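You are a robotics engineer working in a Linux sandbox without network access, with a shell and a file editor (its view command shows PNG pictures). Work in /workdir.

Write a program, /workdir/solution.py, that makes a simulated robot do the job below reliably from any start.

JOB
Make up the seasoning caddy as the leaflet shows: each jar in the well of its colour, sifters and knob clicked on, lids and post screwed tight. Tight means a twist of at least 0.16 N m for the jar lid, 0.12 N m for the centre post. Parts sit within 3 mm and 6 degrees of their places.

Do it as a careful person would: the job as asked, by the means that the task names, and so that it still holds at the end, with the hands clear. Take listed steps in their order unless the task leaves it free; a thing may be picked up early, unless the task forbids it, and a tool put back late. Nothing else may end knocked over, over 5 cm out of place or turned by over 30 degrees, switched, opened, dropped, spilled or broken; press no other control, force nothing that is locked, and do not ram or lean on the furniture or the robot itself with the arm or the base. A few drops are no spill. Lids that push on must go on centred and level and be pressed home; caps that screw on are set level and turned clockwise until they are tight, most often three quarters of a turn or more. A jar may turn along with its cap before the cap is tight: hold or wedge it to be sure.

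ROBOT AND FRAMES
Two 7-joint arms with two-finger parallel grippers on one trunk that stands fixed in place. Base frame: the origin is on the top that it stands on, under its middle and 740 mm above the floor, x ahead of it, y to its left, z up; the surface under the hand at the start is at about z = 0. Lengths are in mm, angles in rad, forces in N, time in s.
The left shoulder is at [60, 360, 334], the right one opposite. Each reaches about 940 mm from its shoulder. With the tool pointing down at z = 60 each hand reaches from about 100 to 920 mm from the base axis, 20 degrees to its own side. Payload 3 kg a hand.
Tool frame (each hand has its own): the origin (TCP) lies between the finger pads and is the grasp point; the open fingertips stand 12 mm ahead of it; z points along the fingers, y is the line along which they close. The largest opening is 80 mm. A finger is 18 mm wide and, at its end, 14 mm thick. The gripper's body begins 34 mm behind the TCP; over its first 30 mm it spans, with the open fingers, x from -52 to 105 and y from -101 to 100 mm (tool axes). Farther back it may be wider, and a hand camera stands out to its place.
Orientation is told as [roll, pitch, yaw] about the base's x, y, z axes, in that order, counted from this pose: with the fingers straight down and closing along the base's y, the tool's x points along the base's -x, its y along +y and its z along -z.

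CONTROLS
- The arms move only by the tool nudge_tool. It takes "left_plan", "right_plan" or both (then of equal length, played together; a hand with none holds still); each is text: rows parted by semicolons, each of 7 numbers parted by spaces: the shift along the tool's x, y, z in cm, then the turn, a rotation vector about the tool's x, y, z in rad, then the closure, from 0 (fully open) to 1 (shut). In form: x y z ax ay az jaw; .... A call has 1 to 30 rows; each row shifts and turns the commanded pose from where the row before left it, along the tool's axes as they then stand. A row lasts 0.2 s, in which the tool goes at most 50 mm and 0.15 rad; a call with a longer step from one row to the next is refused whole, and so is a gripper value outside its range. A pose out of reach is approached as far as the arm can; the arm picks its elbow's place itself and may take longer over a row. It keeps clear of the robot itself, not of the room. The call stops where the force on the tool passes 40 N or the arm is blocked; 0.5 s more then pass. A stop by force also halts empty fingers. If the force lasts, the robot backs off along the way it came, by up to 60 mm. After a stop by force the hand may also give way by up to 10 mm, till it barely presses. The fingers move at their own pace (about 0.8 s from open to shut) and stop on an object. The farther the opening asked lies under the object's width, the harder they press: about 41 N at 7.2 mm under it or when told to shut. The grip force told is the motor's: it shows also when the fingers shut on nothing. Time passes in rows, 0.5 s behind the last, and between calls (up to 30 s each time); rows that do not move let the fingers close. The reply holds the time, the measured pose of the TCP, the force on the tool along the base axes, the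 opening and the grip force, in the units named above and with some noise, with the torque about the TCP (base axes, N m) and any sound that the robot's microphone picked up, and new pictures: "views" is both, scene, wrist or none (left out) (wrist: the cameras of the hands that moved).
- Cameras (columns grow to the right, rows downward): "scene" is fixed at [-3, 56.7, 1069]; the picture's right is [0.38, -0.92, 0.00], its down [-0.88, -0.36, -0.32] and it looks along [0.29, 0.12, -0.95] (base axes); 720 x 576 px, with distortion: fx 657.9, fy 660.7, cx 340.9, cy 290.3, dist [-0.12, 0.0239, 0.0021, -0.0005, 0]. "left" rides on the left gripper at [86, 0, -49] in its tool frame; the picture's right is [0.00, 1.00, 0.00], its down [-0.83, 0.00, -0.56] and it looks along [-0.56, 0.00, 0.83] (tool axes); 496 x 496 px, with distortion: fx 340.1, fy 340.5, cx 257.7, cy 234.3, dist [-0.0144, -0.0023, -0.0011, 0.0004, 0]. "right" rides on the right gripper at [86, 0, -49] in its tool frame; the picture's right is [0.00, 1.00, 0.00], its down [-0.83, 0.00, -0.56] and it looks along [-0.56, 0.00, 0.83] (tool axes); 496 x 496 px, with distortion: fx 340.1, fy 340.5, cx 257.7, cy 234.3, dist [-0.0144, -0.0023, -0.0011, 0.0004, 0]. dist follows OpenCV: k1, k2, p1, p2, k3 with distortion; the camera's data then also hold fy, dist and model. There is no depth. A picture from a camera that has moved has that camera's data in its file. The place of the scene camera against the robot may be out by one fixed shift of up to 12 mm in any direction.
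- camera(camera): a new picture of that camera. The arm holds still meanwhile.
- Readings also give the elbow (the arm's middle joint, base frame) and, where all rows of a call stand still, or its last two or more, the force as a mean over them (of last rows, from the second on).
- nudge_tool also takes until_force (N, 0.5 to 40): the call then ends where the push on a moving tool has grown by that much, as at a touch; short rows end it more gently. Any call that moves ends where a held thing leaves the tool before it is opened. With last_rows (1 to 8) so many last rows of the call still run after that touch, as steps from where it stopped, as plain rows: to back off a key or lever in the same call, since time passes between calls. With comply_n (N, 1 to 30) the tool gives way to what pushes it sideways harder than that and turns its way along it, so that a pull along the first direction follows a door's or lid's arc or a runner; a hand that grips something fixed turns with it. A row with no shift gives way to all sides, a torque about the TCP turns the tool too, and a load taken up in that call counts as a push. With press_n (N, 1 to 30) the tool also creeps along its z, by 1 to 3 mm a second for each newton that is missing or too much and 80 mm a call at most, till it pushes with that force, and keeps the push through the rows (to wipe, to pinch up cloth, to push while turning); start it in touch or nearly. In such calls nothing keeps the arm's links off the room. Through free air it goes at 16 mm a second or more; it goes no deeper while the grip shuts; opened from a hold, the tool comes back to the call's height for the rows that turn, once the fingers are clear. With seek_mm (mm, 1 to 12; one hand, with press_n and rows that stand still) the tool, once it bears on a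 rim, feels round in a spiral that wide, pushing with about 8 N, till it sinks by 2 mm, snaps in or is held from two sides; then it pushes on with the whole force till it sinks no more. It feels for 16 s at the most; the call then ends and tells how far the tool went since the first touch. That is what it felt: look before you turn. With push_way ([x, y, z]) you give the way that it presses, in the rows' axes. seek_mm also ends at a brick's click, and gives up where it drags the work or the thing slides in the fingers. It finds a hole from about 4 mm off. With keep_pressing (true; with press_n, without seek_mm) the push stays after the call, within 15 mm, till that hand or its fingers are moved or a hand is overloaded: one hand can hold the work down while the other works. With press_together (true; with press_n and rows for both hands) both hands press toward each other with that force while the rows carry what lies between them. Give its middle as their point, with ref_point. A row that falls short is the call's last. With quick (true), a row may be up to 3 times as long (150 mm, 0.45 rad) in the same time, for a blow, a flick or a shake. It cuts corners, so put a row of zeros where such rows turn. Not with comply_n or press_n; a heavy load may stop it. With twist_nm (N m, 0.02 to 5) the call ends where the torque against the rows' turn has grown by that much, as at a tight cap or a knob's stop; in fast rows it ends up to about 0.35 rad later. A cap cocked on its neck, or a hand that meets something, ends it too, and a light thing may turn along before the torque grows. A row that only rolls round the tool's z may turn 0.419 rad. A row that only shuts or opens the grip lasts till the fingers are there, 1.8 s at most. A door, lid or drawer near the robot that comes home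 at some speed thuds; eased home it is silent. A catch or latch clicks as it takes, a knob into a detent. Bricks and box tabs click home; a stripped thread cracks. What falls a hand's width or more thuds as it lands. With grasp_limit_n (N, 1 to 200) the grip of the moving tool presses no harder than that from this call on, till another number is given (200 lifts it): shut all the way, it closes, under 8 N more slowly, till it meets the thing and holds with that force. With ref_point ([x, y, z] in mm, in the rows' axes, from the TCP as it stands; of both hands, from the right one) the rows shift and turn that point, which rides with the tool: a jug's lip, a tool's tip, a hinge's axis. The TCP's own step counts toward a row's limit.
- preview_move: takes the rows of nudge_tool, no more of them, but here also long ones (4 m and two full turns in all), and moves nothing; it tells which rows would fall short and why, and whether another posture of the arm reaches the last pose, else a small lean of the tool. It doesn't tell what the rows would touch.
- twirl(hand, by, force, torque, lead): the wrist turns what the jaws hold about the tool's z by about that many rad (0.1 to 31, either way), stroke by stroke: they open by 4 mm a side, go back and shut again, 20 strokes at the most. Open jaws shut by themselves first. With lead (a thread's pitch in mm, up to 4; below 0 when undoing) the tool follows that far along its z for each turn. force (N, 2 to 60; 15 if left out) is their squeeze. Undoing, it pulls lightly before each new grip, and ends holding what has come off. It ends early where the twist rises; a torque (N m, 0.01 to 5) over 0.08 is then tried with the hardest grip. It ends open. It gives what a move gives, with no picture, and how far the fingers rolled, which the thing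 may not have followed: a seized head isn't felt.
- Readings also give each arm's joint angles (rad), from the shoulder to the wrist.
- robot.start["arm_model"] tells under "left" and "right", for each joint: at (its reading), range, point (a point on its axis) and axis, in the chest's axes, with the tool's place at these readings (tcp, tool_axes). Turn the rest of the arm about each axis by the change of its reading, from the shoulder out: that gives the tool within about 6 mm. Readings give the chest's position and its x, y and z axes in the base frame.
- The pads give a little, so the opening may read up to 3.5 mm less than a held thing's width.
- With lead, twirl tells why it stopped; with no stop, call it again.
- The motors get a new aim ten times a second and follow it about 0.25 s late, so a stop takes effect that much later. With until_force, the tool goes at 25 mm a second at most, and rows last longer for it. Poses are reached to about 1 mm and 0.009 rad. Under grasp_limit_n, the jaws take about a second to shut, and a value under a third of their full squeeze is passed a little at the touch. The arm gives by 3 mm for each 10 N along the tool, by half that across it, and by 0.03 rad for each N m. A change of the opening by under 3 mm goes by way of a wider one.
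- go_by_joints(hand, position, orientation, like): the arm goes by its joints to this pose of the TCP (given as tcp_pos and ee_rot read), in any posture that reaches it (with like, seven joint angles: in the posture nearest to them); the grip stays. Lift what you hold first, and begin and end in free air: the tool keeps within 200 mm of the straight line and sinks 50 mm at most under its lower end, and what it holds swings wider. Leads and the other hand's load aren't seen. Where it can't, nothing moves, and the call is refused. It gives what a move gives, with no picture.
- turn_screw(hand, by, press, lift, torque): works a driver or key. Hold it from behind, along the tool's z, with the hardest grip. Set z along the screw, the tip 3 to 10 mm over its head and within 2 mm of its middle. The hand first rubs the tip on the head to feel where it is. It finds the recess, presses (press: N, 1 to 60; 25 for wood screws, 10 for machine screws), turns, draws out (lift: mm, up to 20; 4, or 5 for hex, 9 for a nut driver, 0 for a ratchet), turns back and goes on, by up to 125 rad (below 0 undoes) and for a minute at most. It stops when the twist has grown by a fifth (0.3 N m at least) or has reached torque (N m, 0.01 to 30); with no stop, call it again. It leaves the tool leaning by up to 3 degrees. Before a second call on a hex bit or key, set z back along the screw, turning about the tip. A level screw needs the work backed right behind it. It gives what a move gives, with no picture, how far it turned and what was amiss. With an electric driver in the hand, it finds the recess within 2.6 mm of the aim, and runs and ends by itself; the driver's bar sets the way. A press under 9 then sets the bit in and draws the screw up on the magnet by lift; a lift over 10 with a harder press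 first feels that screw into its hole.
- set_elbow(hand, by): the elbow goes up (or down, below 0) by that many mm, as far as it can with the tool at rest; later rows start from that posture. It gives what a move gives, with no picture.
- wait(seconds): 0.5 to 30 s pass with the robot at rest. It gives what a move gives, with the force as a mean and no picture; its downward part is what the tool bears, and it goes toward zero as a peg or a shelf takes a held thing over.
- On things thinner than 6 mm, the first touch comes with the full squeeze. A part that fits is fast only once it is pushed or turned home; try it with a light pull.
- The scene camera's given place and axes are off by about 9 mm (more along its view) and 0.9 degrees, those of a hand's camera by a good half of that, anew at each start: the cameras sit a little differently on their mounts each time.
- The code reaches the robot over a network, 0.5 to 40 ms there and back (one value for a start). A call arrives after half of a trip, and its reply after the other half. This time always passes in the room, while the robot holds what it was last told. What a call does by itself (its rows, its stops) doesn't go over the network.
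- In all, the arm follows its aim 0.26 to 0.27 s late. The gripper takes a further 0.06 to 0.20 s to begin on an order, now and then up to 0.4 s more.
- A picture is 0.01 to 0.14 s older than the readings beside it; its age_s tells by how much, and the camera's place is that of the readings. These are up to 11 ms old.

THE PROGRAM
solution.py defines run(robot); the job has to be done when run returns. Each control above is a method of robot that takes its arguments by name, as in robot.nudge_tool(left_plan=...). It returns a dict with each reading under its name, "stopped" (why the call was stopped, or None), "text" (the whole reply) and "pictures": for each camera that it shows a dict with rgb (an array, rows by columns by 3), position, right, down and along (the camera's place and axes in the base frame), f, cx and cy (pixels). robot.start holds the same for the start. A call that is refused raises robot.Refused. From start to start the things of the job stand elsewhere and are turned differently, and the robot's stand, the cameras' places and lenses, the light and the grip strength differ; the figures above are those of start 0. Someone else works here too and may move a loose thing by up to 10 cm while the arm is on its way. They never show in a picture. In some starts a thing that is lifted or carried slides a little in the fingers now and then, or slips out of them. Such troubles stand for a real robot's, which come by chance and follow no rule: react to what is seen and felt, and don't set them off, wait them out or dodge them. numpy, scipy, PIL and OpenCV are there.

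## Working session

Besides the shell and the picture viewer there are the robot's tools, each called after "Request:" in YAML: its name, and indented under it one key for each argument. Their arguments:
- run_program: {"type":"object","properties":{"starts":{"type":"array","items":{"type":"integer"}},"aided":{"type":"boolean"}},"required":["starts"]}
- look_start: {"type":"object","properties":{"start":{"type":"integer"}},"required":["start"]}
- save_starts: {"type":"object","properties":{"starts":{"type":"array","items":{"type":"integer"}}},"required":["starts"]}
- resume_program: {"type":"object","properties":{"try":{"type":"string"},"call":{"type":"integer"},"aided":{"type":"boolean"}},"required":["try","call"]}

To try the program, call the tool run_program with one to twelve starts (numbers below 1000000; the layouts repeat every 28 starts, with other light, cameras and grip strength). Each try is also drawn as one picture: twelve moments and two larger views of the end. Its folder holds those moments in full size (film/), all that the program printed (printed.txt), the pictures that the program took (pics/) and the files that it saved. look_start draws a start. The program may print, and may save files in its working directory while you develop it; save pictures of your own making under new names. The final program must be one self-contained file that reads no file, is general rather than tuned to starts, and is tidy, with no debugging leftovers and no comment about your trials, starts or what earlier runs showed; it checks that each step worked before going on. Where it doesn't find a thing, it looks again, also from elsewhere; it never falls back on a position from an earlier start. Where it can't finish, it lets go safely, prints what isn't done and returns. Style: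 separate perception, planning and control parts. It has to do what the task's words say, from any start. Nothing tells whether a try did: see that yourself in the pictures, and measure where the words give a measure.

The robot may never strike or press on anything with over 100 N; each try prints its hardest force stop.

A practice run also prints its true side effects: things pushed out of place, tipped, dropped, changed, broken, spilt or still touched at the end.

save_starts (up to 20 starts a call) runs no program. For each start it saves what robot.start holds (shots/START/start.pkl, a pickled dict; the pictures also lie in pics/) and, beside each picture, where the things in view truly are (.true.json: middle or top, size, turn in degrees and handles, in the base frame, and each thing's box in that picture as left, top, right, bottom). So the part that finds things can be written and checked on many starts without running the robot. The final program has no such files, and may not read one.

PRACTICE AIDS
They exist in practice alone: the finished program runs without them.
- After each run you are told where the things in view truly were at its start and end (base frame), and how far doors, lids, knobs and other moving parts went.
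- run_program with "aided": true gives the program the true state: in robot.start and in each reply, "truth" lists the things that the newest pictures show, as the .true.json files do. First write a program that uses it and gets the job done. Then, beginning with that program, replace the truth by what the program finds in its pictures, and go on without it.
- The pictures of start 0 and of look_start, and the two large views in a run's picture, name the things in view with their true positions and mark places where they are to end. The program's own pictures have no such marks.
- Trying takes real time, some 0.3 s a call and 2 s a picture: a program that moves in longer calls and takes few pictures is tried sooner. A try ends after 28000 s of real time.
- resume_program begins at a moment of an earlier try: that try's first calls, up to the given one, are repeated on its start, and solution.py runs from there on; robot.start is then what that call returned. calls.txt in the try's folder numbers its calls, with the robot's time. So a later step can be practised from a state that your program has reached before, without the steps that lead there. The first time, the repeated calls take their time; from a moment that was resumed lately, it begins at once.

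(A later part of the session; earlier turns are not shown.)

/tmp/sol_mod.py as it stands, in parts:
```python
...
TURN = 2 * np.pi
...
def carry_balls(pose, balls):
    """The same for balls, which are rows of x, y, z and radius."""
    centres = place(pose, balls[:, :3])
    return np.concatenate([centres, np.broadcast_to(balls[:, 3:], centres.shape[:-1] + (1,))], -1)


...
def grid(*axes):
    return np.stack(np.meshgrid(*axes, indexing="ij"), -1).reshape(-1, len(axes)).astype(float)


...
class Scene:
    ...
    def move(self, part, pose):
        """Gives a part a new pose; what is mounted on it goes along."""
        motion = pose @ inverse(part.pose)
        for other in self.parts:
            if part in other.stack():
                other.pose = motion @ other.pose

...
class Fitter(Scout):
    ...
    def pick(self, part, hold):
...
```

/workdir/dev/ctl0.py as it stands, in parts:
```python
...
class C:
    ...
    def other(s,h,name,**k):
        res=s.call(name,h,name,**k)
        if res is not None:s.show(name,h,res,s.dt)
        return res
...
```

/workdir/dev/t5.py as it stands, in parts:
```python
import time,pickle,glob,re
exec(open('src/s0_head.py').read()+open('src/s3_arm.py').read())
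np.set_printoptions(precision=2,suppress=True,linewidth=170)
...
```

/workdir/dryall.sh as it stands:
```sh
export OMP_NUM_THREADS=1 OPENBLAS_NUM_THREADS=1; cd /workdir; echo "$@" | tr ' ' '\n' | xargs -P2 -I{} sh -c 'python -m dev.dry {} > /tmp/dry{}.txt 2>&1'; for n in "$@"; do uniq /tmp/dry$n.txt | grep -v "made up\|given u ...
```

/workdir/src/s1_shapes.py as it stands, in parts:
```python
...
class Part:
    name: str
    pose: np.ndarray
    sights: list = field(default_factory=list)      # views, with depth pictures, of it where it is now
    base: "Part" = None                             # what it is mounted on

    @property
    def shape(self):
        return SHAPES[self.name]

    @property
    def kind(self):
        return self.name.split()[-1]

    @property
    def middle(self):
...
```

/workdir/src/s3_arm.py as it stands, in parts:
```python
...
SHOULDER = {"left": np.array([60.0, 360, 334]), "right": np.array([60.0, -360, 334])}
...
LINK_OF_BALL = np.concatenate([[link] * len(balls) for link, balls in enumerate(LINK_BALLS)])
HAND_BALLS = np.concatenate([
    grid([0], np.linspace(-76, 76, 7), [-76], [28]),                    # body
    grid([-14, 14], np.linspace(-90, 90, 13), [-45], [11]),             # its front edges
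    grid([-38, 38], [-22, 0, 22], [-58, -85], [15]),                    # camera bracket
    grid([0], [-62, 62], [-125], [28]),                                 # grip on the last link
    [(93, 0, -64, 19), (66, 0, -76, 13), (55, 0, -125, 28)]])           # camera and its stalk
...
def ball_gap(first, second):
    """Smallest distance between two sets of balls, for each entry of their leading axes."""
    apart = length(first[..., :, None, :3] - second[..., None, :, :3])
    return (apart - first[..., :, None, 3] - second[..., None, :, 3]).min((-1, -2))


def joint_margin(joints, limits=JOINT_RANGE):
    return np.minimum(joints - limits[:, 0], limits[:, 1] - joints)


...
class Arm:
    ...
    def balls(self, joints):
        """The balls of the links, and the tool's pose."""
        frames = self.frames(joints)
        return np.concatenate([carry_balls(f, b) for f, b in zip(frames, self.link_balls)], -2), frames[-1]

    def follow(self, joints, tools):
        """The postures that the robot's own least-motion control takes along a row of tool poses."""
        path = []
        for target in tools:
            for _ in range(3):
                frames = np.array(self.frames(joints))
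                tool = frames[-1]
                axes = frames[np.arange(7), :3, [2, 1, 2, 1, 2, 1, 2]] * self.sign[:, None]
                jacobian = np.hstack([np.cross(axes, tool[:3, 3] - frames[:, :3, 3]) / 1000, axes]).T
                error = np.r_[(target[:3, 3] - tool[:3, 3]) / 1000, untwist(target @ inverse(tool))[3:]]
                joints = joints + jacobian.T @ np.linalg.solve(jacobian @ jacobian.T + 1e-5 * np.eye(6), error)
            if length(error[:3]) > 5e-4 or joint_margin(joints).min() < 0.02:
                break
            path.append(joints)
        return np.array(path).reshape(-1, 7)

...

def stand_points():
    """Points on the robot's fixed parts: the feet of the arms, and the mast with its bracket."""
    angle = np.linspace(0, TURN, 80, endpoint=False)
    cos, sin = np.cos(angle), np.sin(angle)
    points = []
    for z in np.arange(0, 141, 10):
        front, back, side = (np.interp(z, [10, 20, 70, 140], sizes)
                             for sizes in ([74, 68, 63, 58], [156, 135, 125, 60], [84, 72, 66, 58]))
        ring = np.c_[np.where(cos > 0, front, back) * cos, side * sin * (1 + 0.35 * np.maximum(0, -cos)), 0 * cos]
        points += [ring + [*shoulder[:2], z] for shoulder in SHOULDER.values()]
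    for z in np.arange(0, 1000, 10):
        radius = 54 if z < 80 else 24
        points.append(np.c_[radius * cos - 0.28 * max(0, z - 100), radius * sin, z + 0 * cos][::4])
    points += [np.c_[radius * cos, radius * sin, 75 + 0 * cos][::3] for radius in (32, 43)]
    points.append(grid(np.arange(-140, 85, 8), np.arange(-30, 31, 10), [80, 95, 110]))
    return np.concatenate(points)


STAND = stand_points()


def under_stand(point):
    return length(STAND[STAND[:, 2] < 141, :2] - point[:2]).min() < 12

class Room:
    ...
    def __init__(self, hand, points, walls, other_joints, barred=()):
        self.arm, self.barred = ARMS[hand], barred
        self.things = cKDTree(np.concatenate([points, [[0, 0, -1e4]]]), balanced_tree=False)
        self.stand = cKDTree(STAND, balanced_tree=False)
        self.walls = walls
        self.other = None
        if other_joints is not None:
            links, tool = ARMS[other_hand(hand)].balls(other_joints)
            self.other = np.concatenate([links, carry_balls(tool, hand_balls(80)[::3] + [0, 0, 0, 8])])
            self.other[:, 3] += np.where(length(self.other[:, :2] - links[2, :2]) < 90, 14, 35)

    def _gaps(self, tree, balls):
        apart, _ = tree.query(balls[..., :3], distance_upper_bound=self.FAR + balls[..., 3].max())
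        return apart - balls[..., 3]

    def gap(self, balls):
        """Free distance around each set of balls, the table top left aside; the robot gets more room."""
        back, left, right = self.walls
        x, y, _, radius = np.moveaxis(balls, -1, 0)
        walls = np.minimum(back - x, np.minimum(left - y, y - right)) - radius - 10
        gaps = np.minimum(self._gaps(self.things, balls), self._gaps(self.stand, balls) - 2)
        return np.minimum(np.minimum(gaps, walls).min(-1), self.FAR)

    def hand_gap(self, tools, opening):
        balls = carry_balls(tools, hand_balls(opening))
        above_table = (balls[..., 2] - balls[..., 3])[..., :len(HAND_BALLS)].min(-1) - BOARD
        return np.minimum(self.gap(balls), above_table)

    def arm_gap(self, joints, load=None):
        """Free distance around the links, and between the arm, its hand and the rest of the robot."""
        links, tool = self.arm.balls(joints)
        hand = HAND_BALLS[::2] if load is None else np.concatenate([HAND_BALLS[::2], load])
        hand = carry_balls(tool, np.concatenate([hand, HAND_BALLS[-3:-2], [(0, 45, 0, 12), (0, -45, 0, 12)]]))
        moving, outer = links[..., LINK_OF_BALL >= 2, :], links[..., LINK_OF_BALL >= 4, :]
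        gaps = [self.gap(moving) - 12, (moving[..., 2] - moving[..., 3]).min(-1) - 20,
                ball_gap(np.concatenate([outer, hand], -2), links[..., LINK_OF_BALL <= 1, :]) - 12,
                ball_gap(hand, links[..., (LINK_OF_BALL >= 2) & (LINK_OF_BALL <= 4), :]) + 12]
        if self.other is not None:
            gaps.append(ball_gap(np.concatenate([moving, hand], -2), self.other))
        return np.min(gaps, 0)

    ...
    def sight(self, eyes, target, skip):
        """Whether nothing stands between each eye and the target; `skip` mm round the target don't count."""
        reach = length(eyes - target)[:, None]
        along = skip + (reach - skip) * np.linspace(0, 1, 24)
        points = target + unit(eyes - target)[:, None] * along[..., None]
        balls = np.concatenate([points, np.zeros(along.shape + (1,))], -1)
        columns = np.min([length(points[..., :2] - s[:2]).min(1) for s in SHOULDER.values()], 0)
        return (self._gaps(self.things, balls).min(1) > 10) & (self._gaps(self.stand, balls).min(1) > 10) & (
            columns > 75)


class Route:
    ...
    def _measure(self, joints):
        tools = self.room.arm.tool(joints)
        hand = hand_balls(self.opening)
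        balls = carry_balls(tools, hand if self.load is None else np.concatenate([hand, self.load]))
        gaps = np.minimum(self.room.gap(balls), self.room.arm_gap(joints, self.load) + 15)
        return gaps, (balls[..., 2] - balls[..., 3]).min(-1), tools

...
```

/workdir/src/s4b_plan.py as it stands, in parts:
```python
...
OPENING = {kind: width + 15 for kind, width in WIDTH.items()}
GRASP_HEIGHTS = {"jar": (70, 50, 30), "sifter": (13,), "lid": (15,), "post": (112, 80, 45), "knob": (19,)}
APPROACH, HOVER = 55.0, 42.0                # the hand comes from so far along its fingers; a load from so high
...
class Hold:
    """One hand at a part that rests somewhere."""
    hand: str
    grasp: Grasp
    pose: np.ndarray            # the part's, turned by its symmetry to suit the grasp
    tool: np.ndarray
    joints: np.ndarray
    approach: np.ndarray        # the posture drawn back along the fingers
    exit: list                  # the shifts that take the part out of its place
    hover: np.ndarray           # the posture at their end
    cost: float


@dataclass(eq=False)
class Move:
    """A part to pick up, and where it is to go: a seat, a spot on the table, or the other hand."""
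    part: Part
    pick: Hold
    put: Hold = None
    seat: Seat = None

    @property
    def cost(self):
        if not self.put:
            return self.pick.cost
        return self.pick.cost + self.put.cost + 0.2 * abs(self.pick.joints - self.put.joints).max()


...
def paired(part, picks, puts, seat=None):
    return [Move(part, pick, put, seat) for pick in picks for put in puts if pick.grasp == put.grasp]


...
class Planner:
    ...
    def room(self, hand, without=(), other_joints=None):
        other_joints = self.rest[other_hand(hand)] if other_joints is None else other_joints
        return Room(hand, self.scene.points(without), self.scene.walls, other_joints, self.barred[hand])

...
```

```bash
cd /workdir; python - <<'E'
from dev.ed import sub
# ---- the robot's own margins
sub('s3_arm.py','''def stand_points():
    """Points on the robot's fixed parts: the feet of the arms, and the mast with its bracket."""
    angle = np.linspace(0, TURN, 80, endpoint=False)
    cos, sin = np.cos(angle), np.sin(angle)
    points = []
    for z in np.arange(0, 141, 10):
        front, back, side = (np.interp(z, [10, 20, 70, 140], sizes)
                             for sizes in ([74, 68, 63, 58], [156, 135, 125, 60], [84, 72, 66, 58]))
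        ring = np.c_[np.where(cos > 0, front, back) * cos, side * sin * (1 + 0.35 * np.maximum(0, -cos)), 0 * cos]
        points += [ring + [*shoulder[:2], z] for shoulder in SHOULDER.values()]
    for z in np.arange(0, 1000, 10):
        radius = 54 if z < 80 else 24
        points.append(np.c_[radius * cos - 0.28 * max(0, z - 100), radius * sin, z + 0 * cos][::4])
    points += [np.c_[radius * cos, radius * sin, 75 + 0 * cos][::3] for radius in (32, 43)]
    points.append(grid(np.arange(-140, 85, 8), np.arange(-30, 31, 10), [80, 95, 110]))
    return np.concatenate(points)


STAND = stand_points()
''','''def stand_points():
    """Points on the robot's fixed parts: the feet of the arms, and the mast with its bracket."""
    angle = np.linspace(0, TURN, 80, endpoint=False)
    cos, sin = np.cos(angle), np.sin(angle)
    feet, mast = [], []
    for z in np.arange(0, 221, 10):
        front, back, side = (np.interp(z, [10, 20, 70, 140], sizes)
                             for sizes in ([74, 68, 63, 58], [156, 135, 125, 60], [84, 72, 66, 58]))
        ring = np.c_[np.where(cos > 0, front, back) * cos, side * sin * (1 + 0.35 * np.maximum(0, -cos)), 0 * cos]
        feet += [ring + [*shoulder[:2], z] for shoulder in SHOULDER.values()]
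    for z in np.arange(0, 1000, 10):
        radius = 54 if z < 80 else 24
        mast.append(np.c_[radius * cos - 0.28 * max(0, z - 100), radius * sin, z + 0 * cos][::4])
    mast += [np.c_[radius * cos, radius * sin, 75 + 0 * cos][::3] for radius in (32, 43)]
    mast.append(grid(np.arange(-140, 85, 8), np.arange(-30, 31, 10), [80, 95, 110]))
    return np.concatenate(feet), np.concatenate(mast)


FEET, MAST = stand_points()
STAND = np.r_[FEET, MAST]
FEET_TREE, STAND_TREE = cKDTree(FEET), cKDTree(STAND)
BERTH = 36.0            # how far the robot's own control keeps a hand from the feet of the arms
''')
sub('s3_arm.py','''        self.stand = cKDTree(STAND, balanced_tree=False)
''','')
sub('s3_arm.py','< 90, 14, 35)','< 90, 18, 35)')
sub('s3_arm.py','''    def _gaps(self, tree, balls):
        apart, _ = tree.query(balls[..., :3], distance_upper_bound=self.FAR + balls[..., 3].max())
        return apart - balls[..., 3]
''','''    def _gaps(self, tree, balls, berth=0.0):
        apart, _ = tree.query(balls[..., :3], distance_upper_bound=self.FAR + berth + balls[..., 3].max())
        return apart - balls[..., 3] - berth
''')
sub('s3_arm.py','''the table top left aside; the robot gets more room."""''','''the table top left aside."""''')
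sub('s3_arm.py','self._gaps(self.stand, balls) - 2)','self._gaps(STAND_TREE, balls, 2))')
sub('s3_arm.py','(self._gaps(self.stand, balls).min(1) > 10)','(self._gaps(STAND_TREE, balls).min(1) > 10)')
sub('s3_arm.py','''        return np.minimum(self.gap(balls), above_table)
''','''        return np.min([self.gap(balls), above_table, self._gaps(FEET_TREE, balls, BERTH).min(-1)], 0)
''')
sub('s3_arm.py','''        hand = HAND_BALLS[::2] if load is None else np.concatenate([HAND_BALLS[::2], load])
        hand = carry_balls(tool, np.concatenate([hand, HAND_BALLS[-3:-2], [(0, 45, 0, 12), (0, -45, 0, 12)]]))
''','''        hand = carry_balls(tool, np.r_[HAND_BALLS[::2], HAND_BALLS[-3:-2], [(0, 40, 0, 12), (0, -40, 0, 12)]])
        column = links[..., LINK_OF_BALL <= 1, :]
''')
sub('s3_arm.py','def arm_gap(self, joints, load=None):','def arm_gap(self, joints):')
sub('s3_arm.py','''                ball_gap(np.concatenate([outer, hand], -2), links[..., LINK_OF_BALL <= 1, :]) - 12,
''','''                ball_gap(outer, column) - 12, ball_gap(hand, column) - BERTH + 6,
''')
sub('s3_arm.py','''        gaps = np.minimum(self.room.gap(balls), self.room.arm_gap(joints, self.load) + 15)
''','''        gaps = np.minimum(self.room.gap(balls), self.room.arm_gap(joints) + 12)
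        gaps = np.minimum(gaps, self.room.hand_gap(tools, self.opening) + 4)
''')
sub('s3_arm.py','''        path = []
        for target in tools:''','''        path, margin = [], np.minimum(joint_margin(joints) - 0.003, 0.02)
        for target in tools:''')
sub('s3_arm.py','''joint_margin(joints).min() < 0.02:''','''(joint_margin(joints) < margin).any():''')
# ---- moves carry all the holds at their goal
sub('s4b_plan.py','''    """A part to pick up, and where it is to go: a seat, a spot on the table, or the other hand."""
    part: Part
    pick: Hold
    put: Hold = None
    seat: Seat = None

    @property
    def cost(self):
        if not self.put:
            return self.pick.cost
        return self.pick.cost + self.put.cost + 0.2 * abs(self.pick.joints - self.put.joints).max()
''','''    """A part to pick up, and where it is to go: a seat, a spot on the table, or (with no puts) the other hand."""
    part: Part
    pick: Hold
    puts: list = ()             # the holds that would do at the goal, the best first
    seat: Seat = None

    @property
    def cost(self):
        return self.pick.cost + sum(put.cost_after(self.pick) for put in self.puts[:1])
''')
sub('s4b_plan.py','''    cost: float

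''','''    cost: float

    def cost_after(self, other):
        return self.cost + 0.2 * abs(self.joints - other.joints).max()

''')
sub('s4b_plan.py','''    return [Move(part, pick, put, seat) for pick in picks for put in puts if pick.grasp == put.grasp]
''','''    moves = [Move(part, pick, sorted((put for put in puts if put.grasp == pick.grasp),
                                     key=lambda put: put.cost_after(pick)), seat) for pick in picks]
    return [move for move in moves if move.puts]
''')
sub('s4b_plan.py','"sifter": (13,)','"sifter": (14,)')
sub('s1_shapes.py','''    base: "Part" = None                             # what it is mounted on
''','''    base: "Part" = None                             # what it is mounted on
    turned: float = 0.0                             # how far it has been screwed on
    slack: bool = False                             # on its thread, but not tight yet
''')
E
sh dryall.sh 9 2>&1 | tail -3; sed -n '/^class Route/,$p' src/s3_arm.py | head -30
```

```text
AttributeError: 'Move' object has no attribute 'put'. Did you mean: 'puts'?
== 9  | sim 7 calls 4 cpu 4
Not fitted: 1 x red jar, 1 x yellow jar, 1 x green jar, 1 x purple jar, 1 x blue jar, 1 x post, 1 x knob, 5 x lid, 5 x sifter
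class Route:
    """Finds a way through joint space that rises clear of loose things and keeps off all that is known."""

    def __init__(self, room, start, goal, opening, load, cruise, rng):
        self.room, self.opening, self.load, self.cruise, self.rng = room, opening, load, cruise, rng
        self.ends = np.array([start, goal])
        self.end_tools = room.arm.tool(self.ends)
        self.end_gaps, self.end_heights = self._measure(self.ends)[:2]

    def _measure(self, joints):
        tools = self.room.arm.tool(joints)
        hand = hand_balls(self.opening)
        balls = carry_balls(tools, hand if self.load is None else np.concatenate([hand, self.load]))
        gaps = np.minimum(self.room.gap(balls), self.room.arm_gap(joints) + 12)
        gaps = np.minimum(gaps, self.room.hand_gap(tools, self.opening) + 4)
        return gaps, (balls[..., 2] - balls[..., 3]).min(-1), tools

    def _free(self, joints, margin, slope):
        """Whether each posture is free.  Near the two ends less room will do, as they have less."""
        gaps, heights, tools = self._measure(joints)
        offsets = tools[:, None, :3, 3] - self.end_tools[:, :3, 3]
        gap_needed = (np.minimum(self.end_gaps, 8) - 2.5 + 0.01 * margin * length(offsets)).min(1)
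        height_needed = (self.end_heights - 8 + slope * np.maximum(0, length(offsets[..., :2]) - 15)).min(1)
        return (gaps > np.minimum(gap_needed, margin)) & (heights > np.minimum(height_needed, self.cruise))

    def _leg_free(self, first, second, margin, slope):
        steps = int(abs(second - first) @ [24, 24, 14, 18, 10, 10, 5]) + 3
        return self._free(np.linspace(first, second, steps)[1:-1], margin, slope).all()

    def _above(self, end):
```

```bash
cd /workdir; ls; wc -l src/*.py dev/*.py; cat mk.sh; cat dev/cfg.py
```

```text
__pycache__
dev
dryall.sh
lg.sh
mk.sh
pics
runs
shots
solution.py
src
start0
   135 src/s0_head.py
   195 src/s1_shapes.py
   201 src/s2a_view.py
   117 src/s2b_colour.py
   112 src/s2c_table.py
   141 src/s2d_parts.py
   199 src/s2e_scene.py
   319 src/s3_arm.py
    28 src/s4a_look.py
   323 src/s4b_plan.py
    98 src/s5_rig.py
   354 src/s6_skills.py
   107 src/s7_job.py
    47 dev/c1.py
    24 dev/cfg.py
    69 dev/collect.py
    94 dev/ctl0.py
    70 dev/dry.py
     3 dev/ed.py
     8 dev/hooks.py
    23 dev/j1.py
    30 dev/k0.py
    63 dev/kin.py
    13 dev/l0.py
    19 dev/lib.py
    13 dev/m1.py
    14 dev/mont.py
    45 dev/p0.py
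    27 dev/p1.py
    54 dev/p2.py
    11 dev/p3.py
    30 dev/p4.py
    37 dev/p5.py
    13 dev/p6.py
    20 dev/p7.py
    22 dev/p8.py
    28 dev/p9.py
    11 dev/q1.py
    14 dev/q2.py
    12 dev/q3.py
    12 dev/q4.py
     7 dev/q5.py
    12 dev/q6.py
    24 dev/rec.py
    19 dev/scenes.py
     9 dev/sheet.py
    16 dev/t1.py
    19 dev/t2.py
    16 dev/t3.py
    15 dev/t4.py
    18 dev/t5.py
   113 dev/tail.py
    13 dev/v0.py
    47 dev/v1.py
    38 dev/why.py
    18 dev/x1.py
    22 dev/x2.py
    13 dev/x3.py
  3574 total
#!/bin/sh
cd /workdir; cat src/s*.py > solution.py; [ "$1" = dev ] && cat dev/tail.py >> solution.py; python -m py_compile solution.py && wc -l solution.py
def main(g, robot):
    globals().update({k:v for k,v in g.items() if not k.startswith('__')})
    job=Job(robot);rig=job.rig
    job.park('right');job.park('left')
    rng=np.random.default_rng(1);out=[]
    tools=shift([400,200,420])@rot_z(np.array([-0.6]))@TOOL_DOWN
    c,q=job.planner.room('left').best_postures(tools);job.go('left',q)
    T0=rig.tool('left');q0=rig.joints('left')
    for i in range(900):
        mode=i%3
        centre=np.array([[60,360,0],[40,0,0],[60,-360,0]][mode],float)
        bearing=[rng.uniform(-2,2),rng.uniform(-0.2,1.9),rng.uniform(0.3,1.6)][mode]
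        u=np.array([np.cos(bearing),np.sin(bearing),0]);z=rng.uniform(14,130)
        tilt=[rng.uniform(0.3,1.1),rng.uniform(0,0.9),rng.uniform(0,0.7)][mode]
        spin=rng.choice([0,np.pi,rng.uniform(-np.pi,np.pi)])
        R=rot_z(bearing)@rot_y(tilt)@rot_z(spin)@TOOL_DOWN
        A=shift(centre+u*[330,220,330][mode]+UP*z)@R;B=shift(centre+u*[40,0,40][mode]+UP*z)@R
        steps=[inverse(T0)@A,inverse(A)@B]
        rows=[" ".join(f"{x:.5f}" for x in (*(untwist(s)/[10,10,10,1,1,1]),0.3)) for s in steps]
        try:r=robot.preview_move(left_plan="; ".join(rows));t=r['text']
        except robot.Refused as e:t='REF '+str(e)
        out.append((mode,A,B,t))
        if i<6:print(t[:500])
    pickle.dump((T0,q0,rig.joints('right'),out),open('probe.pkl','wb'))
```

```bash
cd /workdir; cat src/s0_head.py src/s1_shapes.py
```

```text
"""Make up the seasoning caddy: jars into their wells, then sifters, lids, centre post and knob.

Lengths are in mm, angles in rad, forces in N.  A pose is a 4 x 4 matrix in the base frame.  A part's own
frame has its origin in the middle of its foot and z along its axis.
"""
import heapq
from dataclasses import dataclass, field
from functools import lru_cache, partial
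from itertools import product
from typing import NamedTuple

import cv2
import numpy as np
from scipy import ndimage
from scipy.optimize import least_squares
from scipy.spatial import cKDTree
from scipy.spatial.transform import Rotation

HANDS = ("left", "right")
UP = np.array([0.0, 0.0, 1.0])
TURN = 2 * np.pi


class Trouble(Exception):
    """A step did not work out; the caller may look again and try another way."""


# ======================================================================================================
# Geometry
# ======================================================================================================

def _spin(angle, i, j):
    angle = np.asarray(angle, float)
    pose = np.zeros(angle.shape + (4, 4)) + np.eye(4)
    pose[..., i, i] = pose[..., j, j] = np.cos(angle)
    pose[..., j, i] = np.sin(angle)
    pose[..., i, j] = -np.sin(angle)
    return pose


def rot_x(angle):
    return _spin(angle, 1, 2)


def rot_y(angle):
    return _spin(angle, 2, 0)


def rot_z(angle):
    return _spin(angle, 0, 1)


def shift(vector):
    vector = np.asarray(vector, float)
    pose = np.zeros(vector.shape[:-1] + (4, 4)) + np.eye(4)
    pose[..., :3, 3] = vector
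    return pose


def twist(vector):
    """The pose of a shift (first three numbers) with a rotation vector (last three)."""
    vector = np.asarray(vector, float)
    pose = shift(vector[..., :3])
    pose[..., :3, :3] = Rotation.from_rotvec(vector[..., 3:]).as_matrix()
    return pose


def untwist(pose):
    return np.concatenate([pose[..., :3, 3], Rotation.from_matrix(pose[..., :3, :3]).as_rotvec()], -1)


def inverse(pose):
    return np.linalg.inv(pose)


def place(pose, points):
    """Points (n, 3) carried by one pose or by a stack of poses."""
    return points @ np.swapaxes(pose[..., :3, :3], -1, -2) + pose[..., None, :3, 3]


def carry_balls(pose, balls):
    """The same for balls, which are rows of x, y, z and radius."""
    centres = place(pose, balls[:, :3])
    return np.concatenate([centres, np.broadcast_to(balls[:, 3:], centres.shape[:-1] + (1,))], -1)


def balls_at(points, radius):
    return np.c_[points, np.full(len(points), radius)]


def about(point, motion):
    """A motion given in base axes, with its turn made about a point."""
    return shift(point) @ motion @ shift(-np.asarray(point))


def length(vectors):
    return np.linalg.norm(vectors, axis=-1)


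def unit(vectors):
    return vectors / np.maximum(length(vectors), 1e-9)[..., None]


def wrap(angle):
    return (angle + np.pi) % TURN - np.pi


def lean(pose):
    """How far a pose's z axis is from pointing up."""
    return np.arccos(np.clip(pose[..., 2, 2], -1, 1))


def angle_between(first, second):
    return length(untwist(inverse(first) @ second)[..., 3:])


def turned_onto(axis, goal):
    """The least turn that brings one direction onto another."""
    normal = np.cross(axis, goal)
    return twist(np.r_[0, 0, 0, unit(normal) * np.arctan2(length(normal), axis @ goal)])


def grid(*axes):
    return np.stack(np.meshgrid(*axes, indexing="ij"), -1).reshape(-1, len(axes)).astype(float)


TOOL_DOWN = np.diag([-1.0, 1.0, -1.0, 1.0])


def pose_from_reading(position, angles):
    return shift(position) @ rot_z(angles[2]) @ rot_y(angles[1]) @ rot_x(angles[0]) @ TOOL_DOWN


def angles_of(tool):
    return Rotation.from_matrix((tool @ TOOL_DOWN)[:3, :3]).as_euler("xyz")


# ======================================================================================================
# The parts
# ======================================================================================================

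COLOURS = ("red", "yellow", "green", "purple", "blue")      # anticlockwise round the caddy
WELL_CIRCLE, WELL_HALF, WELL_FLOOR, CADDY_TOP = 72.0, 22.8, 10.0, 27.9


def rounded_square(points, half, corner):
    """Signed distance of points from a square with rounded corners; a circle if `corner` equals `half`."""
    beyond = abs(points[..., :2]) - np.asarray(half - corner)[..., None]
    return length(np.maximum(beyond, 0)) + np.minimum(beyond.max(-1), 0) - corner


class Shape:
    """A solid of stacked rings, sampled into coloured patches and into edges.

    A ring is (z, half width, corner radius or None if round, sharp, material up to the next ring); they
    run from the middle of the foot outwards, up, and in to the middle of the top.
    """

    SIDES = 40

    def __init__(self, rings):
        sizes, sharp, materials = [], [], []
        for ring, after in zip(rings, rings[1:] + rings[-1:]):
            first, last = (np.array([z, half, corner or half]) for z, half, corner, *_ in (ring, after))
            steps = int(length((last - first)[:2]) / 7) + 1
            sizes += list(np.linspace(first, last, steps + 1)[:-1])
            sharp += [ring[3]] + [False] * (steps - 1)
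            materials += [ring[4]] * steps
        z, half, corner = np.array(sizes).T[..., None]
        outer = np.flatnonzero(half > 1e-6)
        self.profile = [values[outer, 0] for values in (z + 1e-4 * np.arange(len(z))[:, None], half, corner)]
        self.height, self.half_width = z.max(), half.max()
        self.square = bool((corner < half).any())
        levels = np.linspace(0, self.height, int(self.height / 8) + 3)[1:-1]
        self.balls = np.c_[levels[:, None] * UP, np.interp(levels, *self.profile[:2]) * (1.2 if self.square else 1.03)]

        angle = np.arange(self.SIDES) * TURN / self.SIDES
        outward, radius = np.c_[np.cos(angle), np.sin(angle)], half + 0 * angle
        for _ in range(8):
            radius = radius - rounded_square(radius[..., None] * outward, half, corner)
        mesh = np.dstack([radius[..., None] * outward, z + 0 * angle])
        beside = np.roll(mesh, -1, 1)
        faces = np.cross(beside[1:] - mesh[:-1], mesh[1:] - beside[:-1]) / 2
        normals = unit(faces)
        chosen = grid(range(len(faces)), range(self.SIDES)).sum(1) % 3 == 0
        self.points = ((mesh + beside)[:-1] + (mesh + beside)[1:]).reshape(-1, 3)[chosen] / 4
        self.areas = 3 * faces.reshape(-1, 3)[chosen]
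        self.materials = np.repeat(materials[:-1], self.SIDES)[chosen]
        self.cloud = mesh[outer].reshape(-1, 3)

        along_rings = [mesh[1:-1], beside[1:-1], normals[:-1], normals[1:]]
        across_rings = [mesh[:-1], mesh[1:], normals, np.roll(normals, 1, 1)]
        self.edges = np.concatenate([np.stack(e, 2).reshape(-1, 4, 3) for e in (along_rings, across_rings)])
        self.sharp = np.r_[np.repeat(sharp[1:-1], self.SIDES), np.zeros(normals[..., 0].size, bool)]

    def mark(self, corners, step=6.0):
        """Adds the outline of something level that is seen from above."""
        for first, second in zip(corners, np.roll(corners, -1, 0)):
            ends = np.linspace(first, second, int(length(second - first) / step) + 2)
            self.edges = np.concatenate([self.edges, [[a, b, UP, UP] for a, b in zip(ends, ends[1:])]])
            self.sharp = np.r_[self.sharp, np.ones(len(ends) - 1, bool)]

    def keep_edges(self, chosen):
        self.edges, self.sharp = self.edges[chosen], self.sharp[chosen]

    def paint(self, points, area, material):
        """Adds level patches of another material."""
        self.points = np.concatenate([self.points, points])
        self.areas = np.concatenate([self.areas, np.tile(UP * area / len(points), (len(points), 1))])
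        self.materials = np.r_[self.materials, [material] * len(points)]

    def contains(self, points, skin):
        """Whether points lie deeper than `skin` inside."""
        z = points[..., 2]
        half, corner = (np.interp(z + skin, self.profile[0], sizes) for sizes in self.profile[1:])
        return (rounded_square(points, half, corner) < -skin) & (z > skin) & (z < self.height - skin)


def jar_shape(colour):
    spice = colour + " spice"
    return Shape([(0, 0, None, False, spice), (0, 20, 4, False, spice), (1.5, 21.6, 5, False, spice),
                  (33, 21.9, 5, True, colour), (66.3, 21.9, 5, True, spice), (74, 21.3, 5, False, spice),
                  (81, 18.2, None, False, "glass"), (82.3, 19.5, None, False, "glass"),
                  (87.6, 19.1, None, False, "glass"), (90.3, 17.2, None, False, "glass"),
                  (95.4, 17.1, None, True, "glass"), (95.4, 15, None, False, spice), (95.4, 0, None, False, spice)])


def turned_shape(*bands, sharp=()):
    """A round solid from bands of a material and its pairs of height and radius; `sharp` pairs are creases."""
    return Shape([(*pair, None, pair in sharp, material) for material, *pairs in bands for pair in pairs])


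def well_pose(colour):
    """Where a jar stands in the caddy's frame."""
    return rot_z(COLOURS.index(colour) * TURN / 5) @ shift([WELL_CIRCLE, 0, WELL_FLOOR])


def caddy_shape():
    shape = turned_shape(("wood", (0, 0), (0, 112.7), (CADDY_TOP, 112.7), (CADDY_TOP, 3), (40, 3), (40, 0)))
    shape.points, shape.areas, shape.materials = shape.points[:0], shape.areas[:0], shape.materials[:0]
    shape.keep_edges(length(shape.edges[:, 0, :2]) < 4)
    balls = grid(np.arange(-108, 109, 9), np.arange(-108, 109, 9), [CADDY_TOP - 5], [6.5])
    shape.balls = balls[length(balls[:, :2]) < 108]
    square, top = np.array([[1, 1, 0], [-1, 1, 0], [-1, -1, 0], [1, -1, 0]]), CADDY_TOP - WELL_FLOOR
    for colour in COLOURS:
        well = well_pose(colour)
        shape.mark(place(well, square * WELL_HALF + [0, 0, top]))
        shape.mark(place(well, square * [5, 17, 0] + [31, 0, top]))
        shape.paint(place(well, grid([-14, -5, 5, 14], [-14, -5, 5, 14], [3])), 1400, colour)
        shape.paint(place(well, grid([29, 33], [-12, 0, 12], [top])), 340, colour)
    return shape


def sifter_shape():
    """Its side lies in shade, so only the rim and the middle hole count as edges."""
    shape = turned_shape(("shade", (0, 0), (0, 19.2)), ("white", (7.3, 19.4), (8.6, 18.6), (8.6, 0)),
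                         sharp=[(7.3, 19.4)])
    shape.keep_edges(shape.edges[:, 0, 2] > 6)
    shape.mark(place(rot_z(np.arange(8) * TURN / 8), np.array([[2.0, 0, 8.6]]))[:, 0])
    return shape


SHAPES = {
    "caddy": caddy_shape(),
    "sifter": sifter_shape(),
    "lid": turned_shape(("black", (0, 0), (0, 23.5), (20.6, 22.3), (20.6, 0)), sharp=[(20.6, 22.3)]),
    "post": turned_shape(("brown", (0, 0), (0, 17), (6, 17), (8.2, 11), (125.3, 10.9)),
                         ("steel", (125.3, 6), (135.5, 5.9), (136.5, 4.5), (136.5, 0)), sharp=[(125.3, 10.9)]),
    "knob": turned_shape(("hole", (0, 0)), ("brown", (0, 6.3), (0, 16), (12, 19), (16, 19), (20, 18.2), (24, 15.5),
                                            (27, 9.5), (29, 0)), sharp=[(0, 6.3)]),
    **{colour + " jar": jar_shape(colour) for colour in COLOURS}}
NEEDED = {**{name: 1 for name in SHAPES}, "sifter": 5, "lid": 5}


@dataclass(eq=False)
class Part:
    name: str
    pose: np.ndarray
    sights: list = field(default_factory=list)      # views, with depth pictures, of it where it is now
    base: "Part" = None                             # what it is mounted on
    turned: float = 0.0                             # how far it has been screwed on
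    slack: bool = False                             # on its thread, but not tight yet

    @property
    def shape(self):
        return SHAPES[self.name]

    @property
    def kind(self):
        return self.name.split()[-1]

    @property
    def middle(self):
        return place(self.pose, UP[None] * self.shape.height / 2)[0]

    @property
    def stands(self):
        return lean(self.pose) < 1e-3

    def cloud(self):
        return place(self.pose, self.shape.cloud)

    def balls(self):
        return carry_balls(self.pose, self.shape.balls)

    def stack(self):
        """This part and all that it is mounted on, from the top down."""
        return [self] + (self.base.stack() if self.base else [])


@dataclass(eq=False)
class Seat:
    """Where a part of some name belongs."""
    name: str
    base: Part
    offset: np.ndarray

    @property
    def pose(self):
        return self.base.pose @ self.offset


def seats_for(kind, parts):
    """The seats for one kind of part on what is mounted so far."""
    base_kind, height = {"jar": ("caddy", 0), "sifter": ("jar", 89.0), "lid": ("sifter", -10.0),
                         "post": ("caddy", CADDY_TOP), "knob": ("post", 125.4)}[kind]
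    bases = [part for part in parts if part.kind == base_kind and part.stack()[-1].kind == "caddy"]
    if kind == "jar":
        return [Seat(colour + " jar", base, well_pose(colour)) for base in bases for colour in COLOURS]
    return [Seat(kind, base, shift(UP * height)) for base in bases]
```

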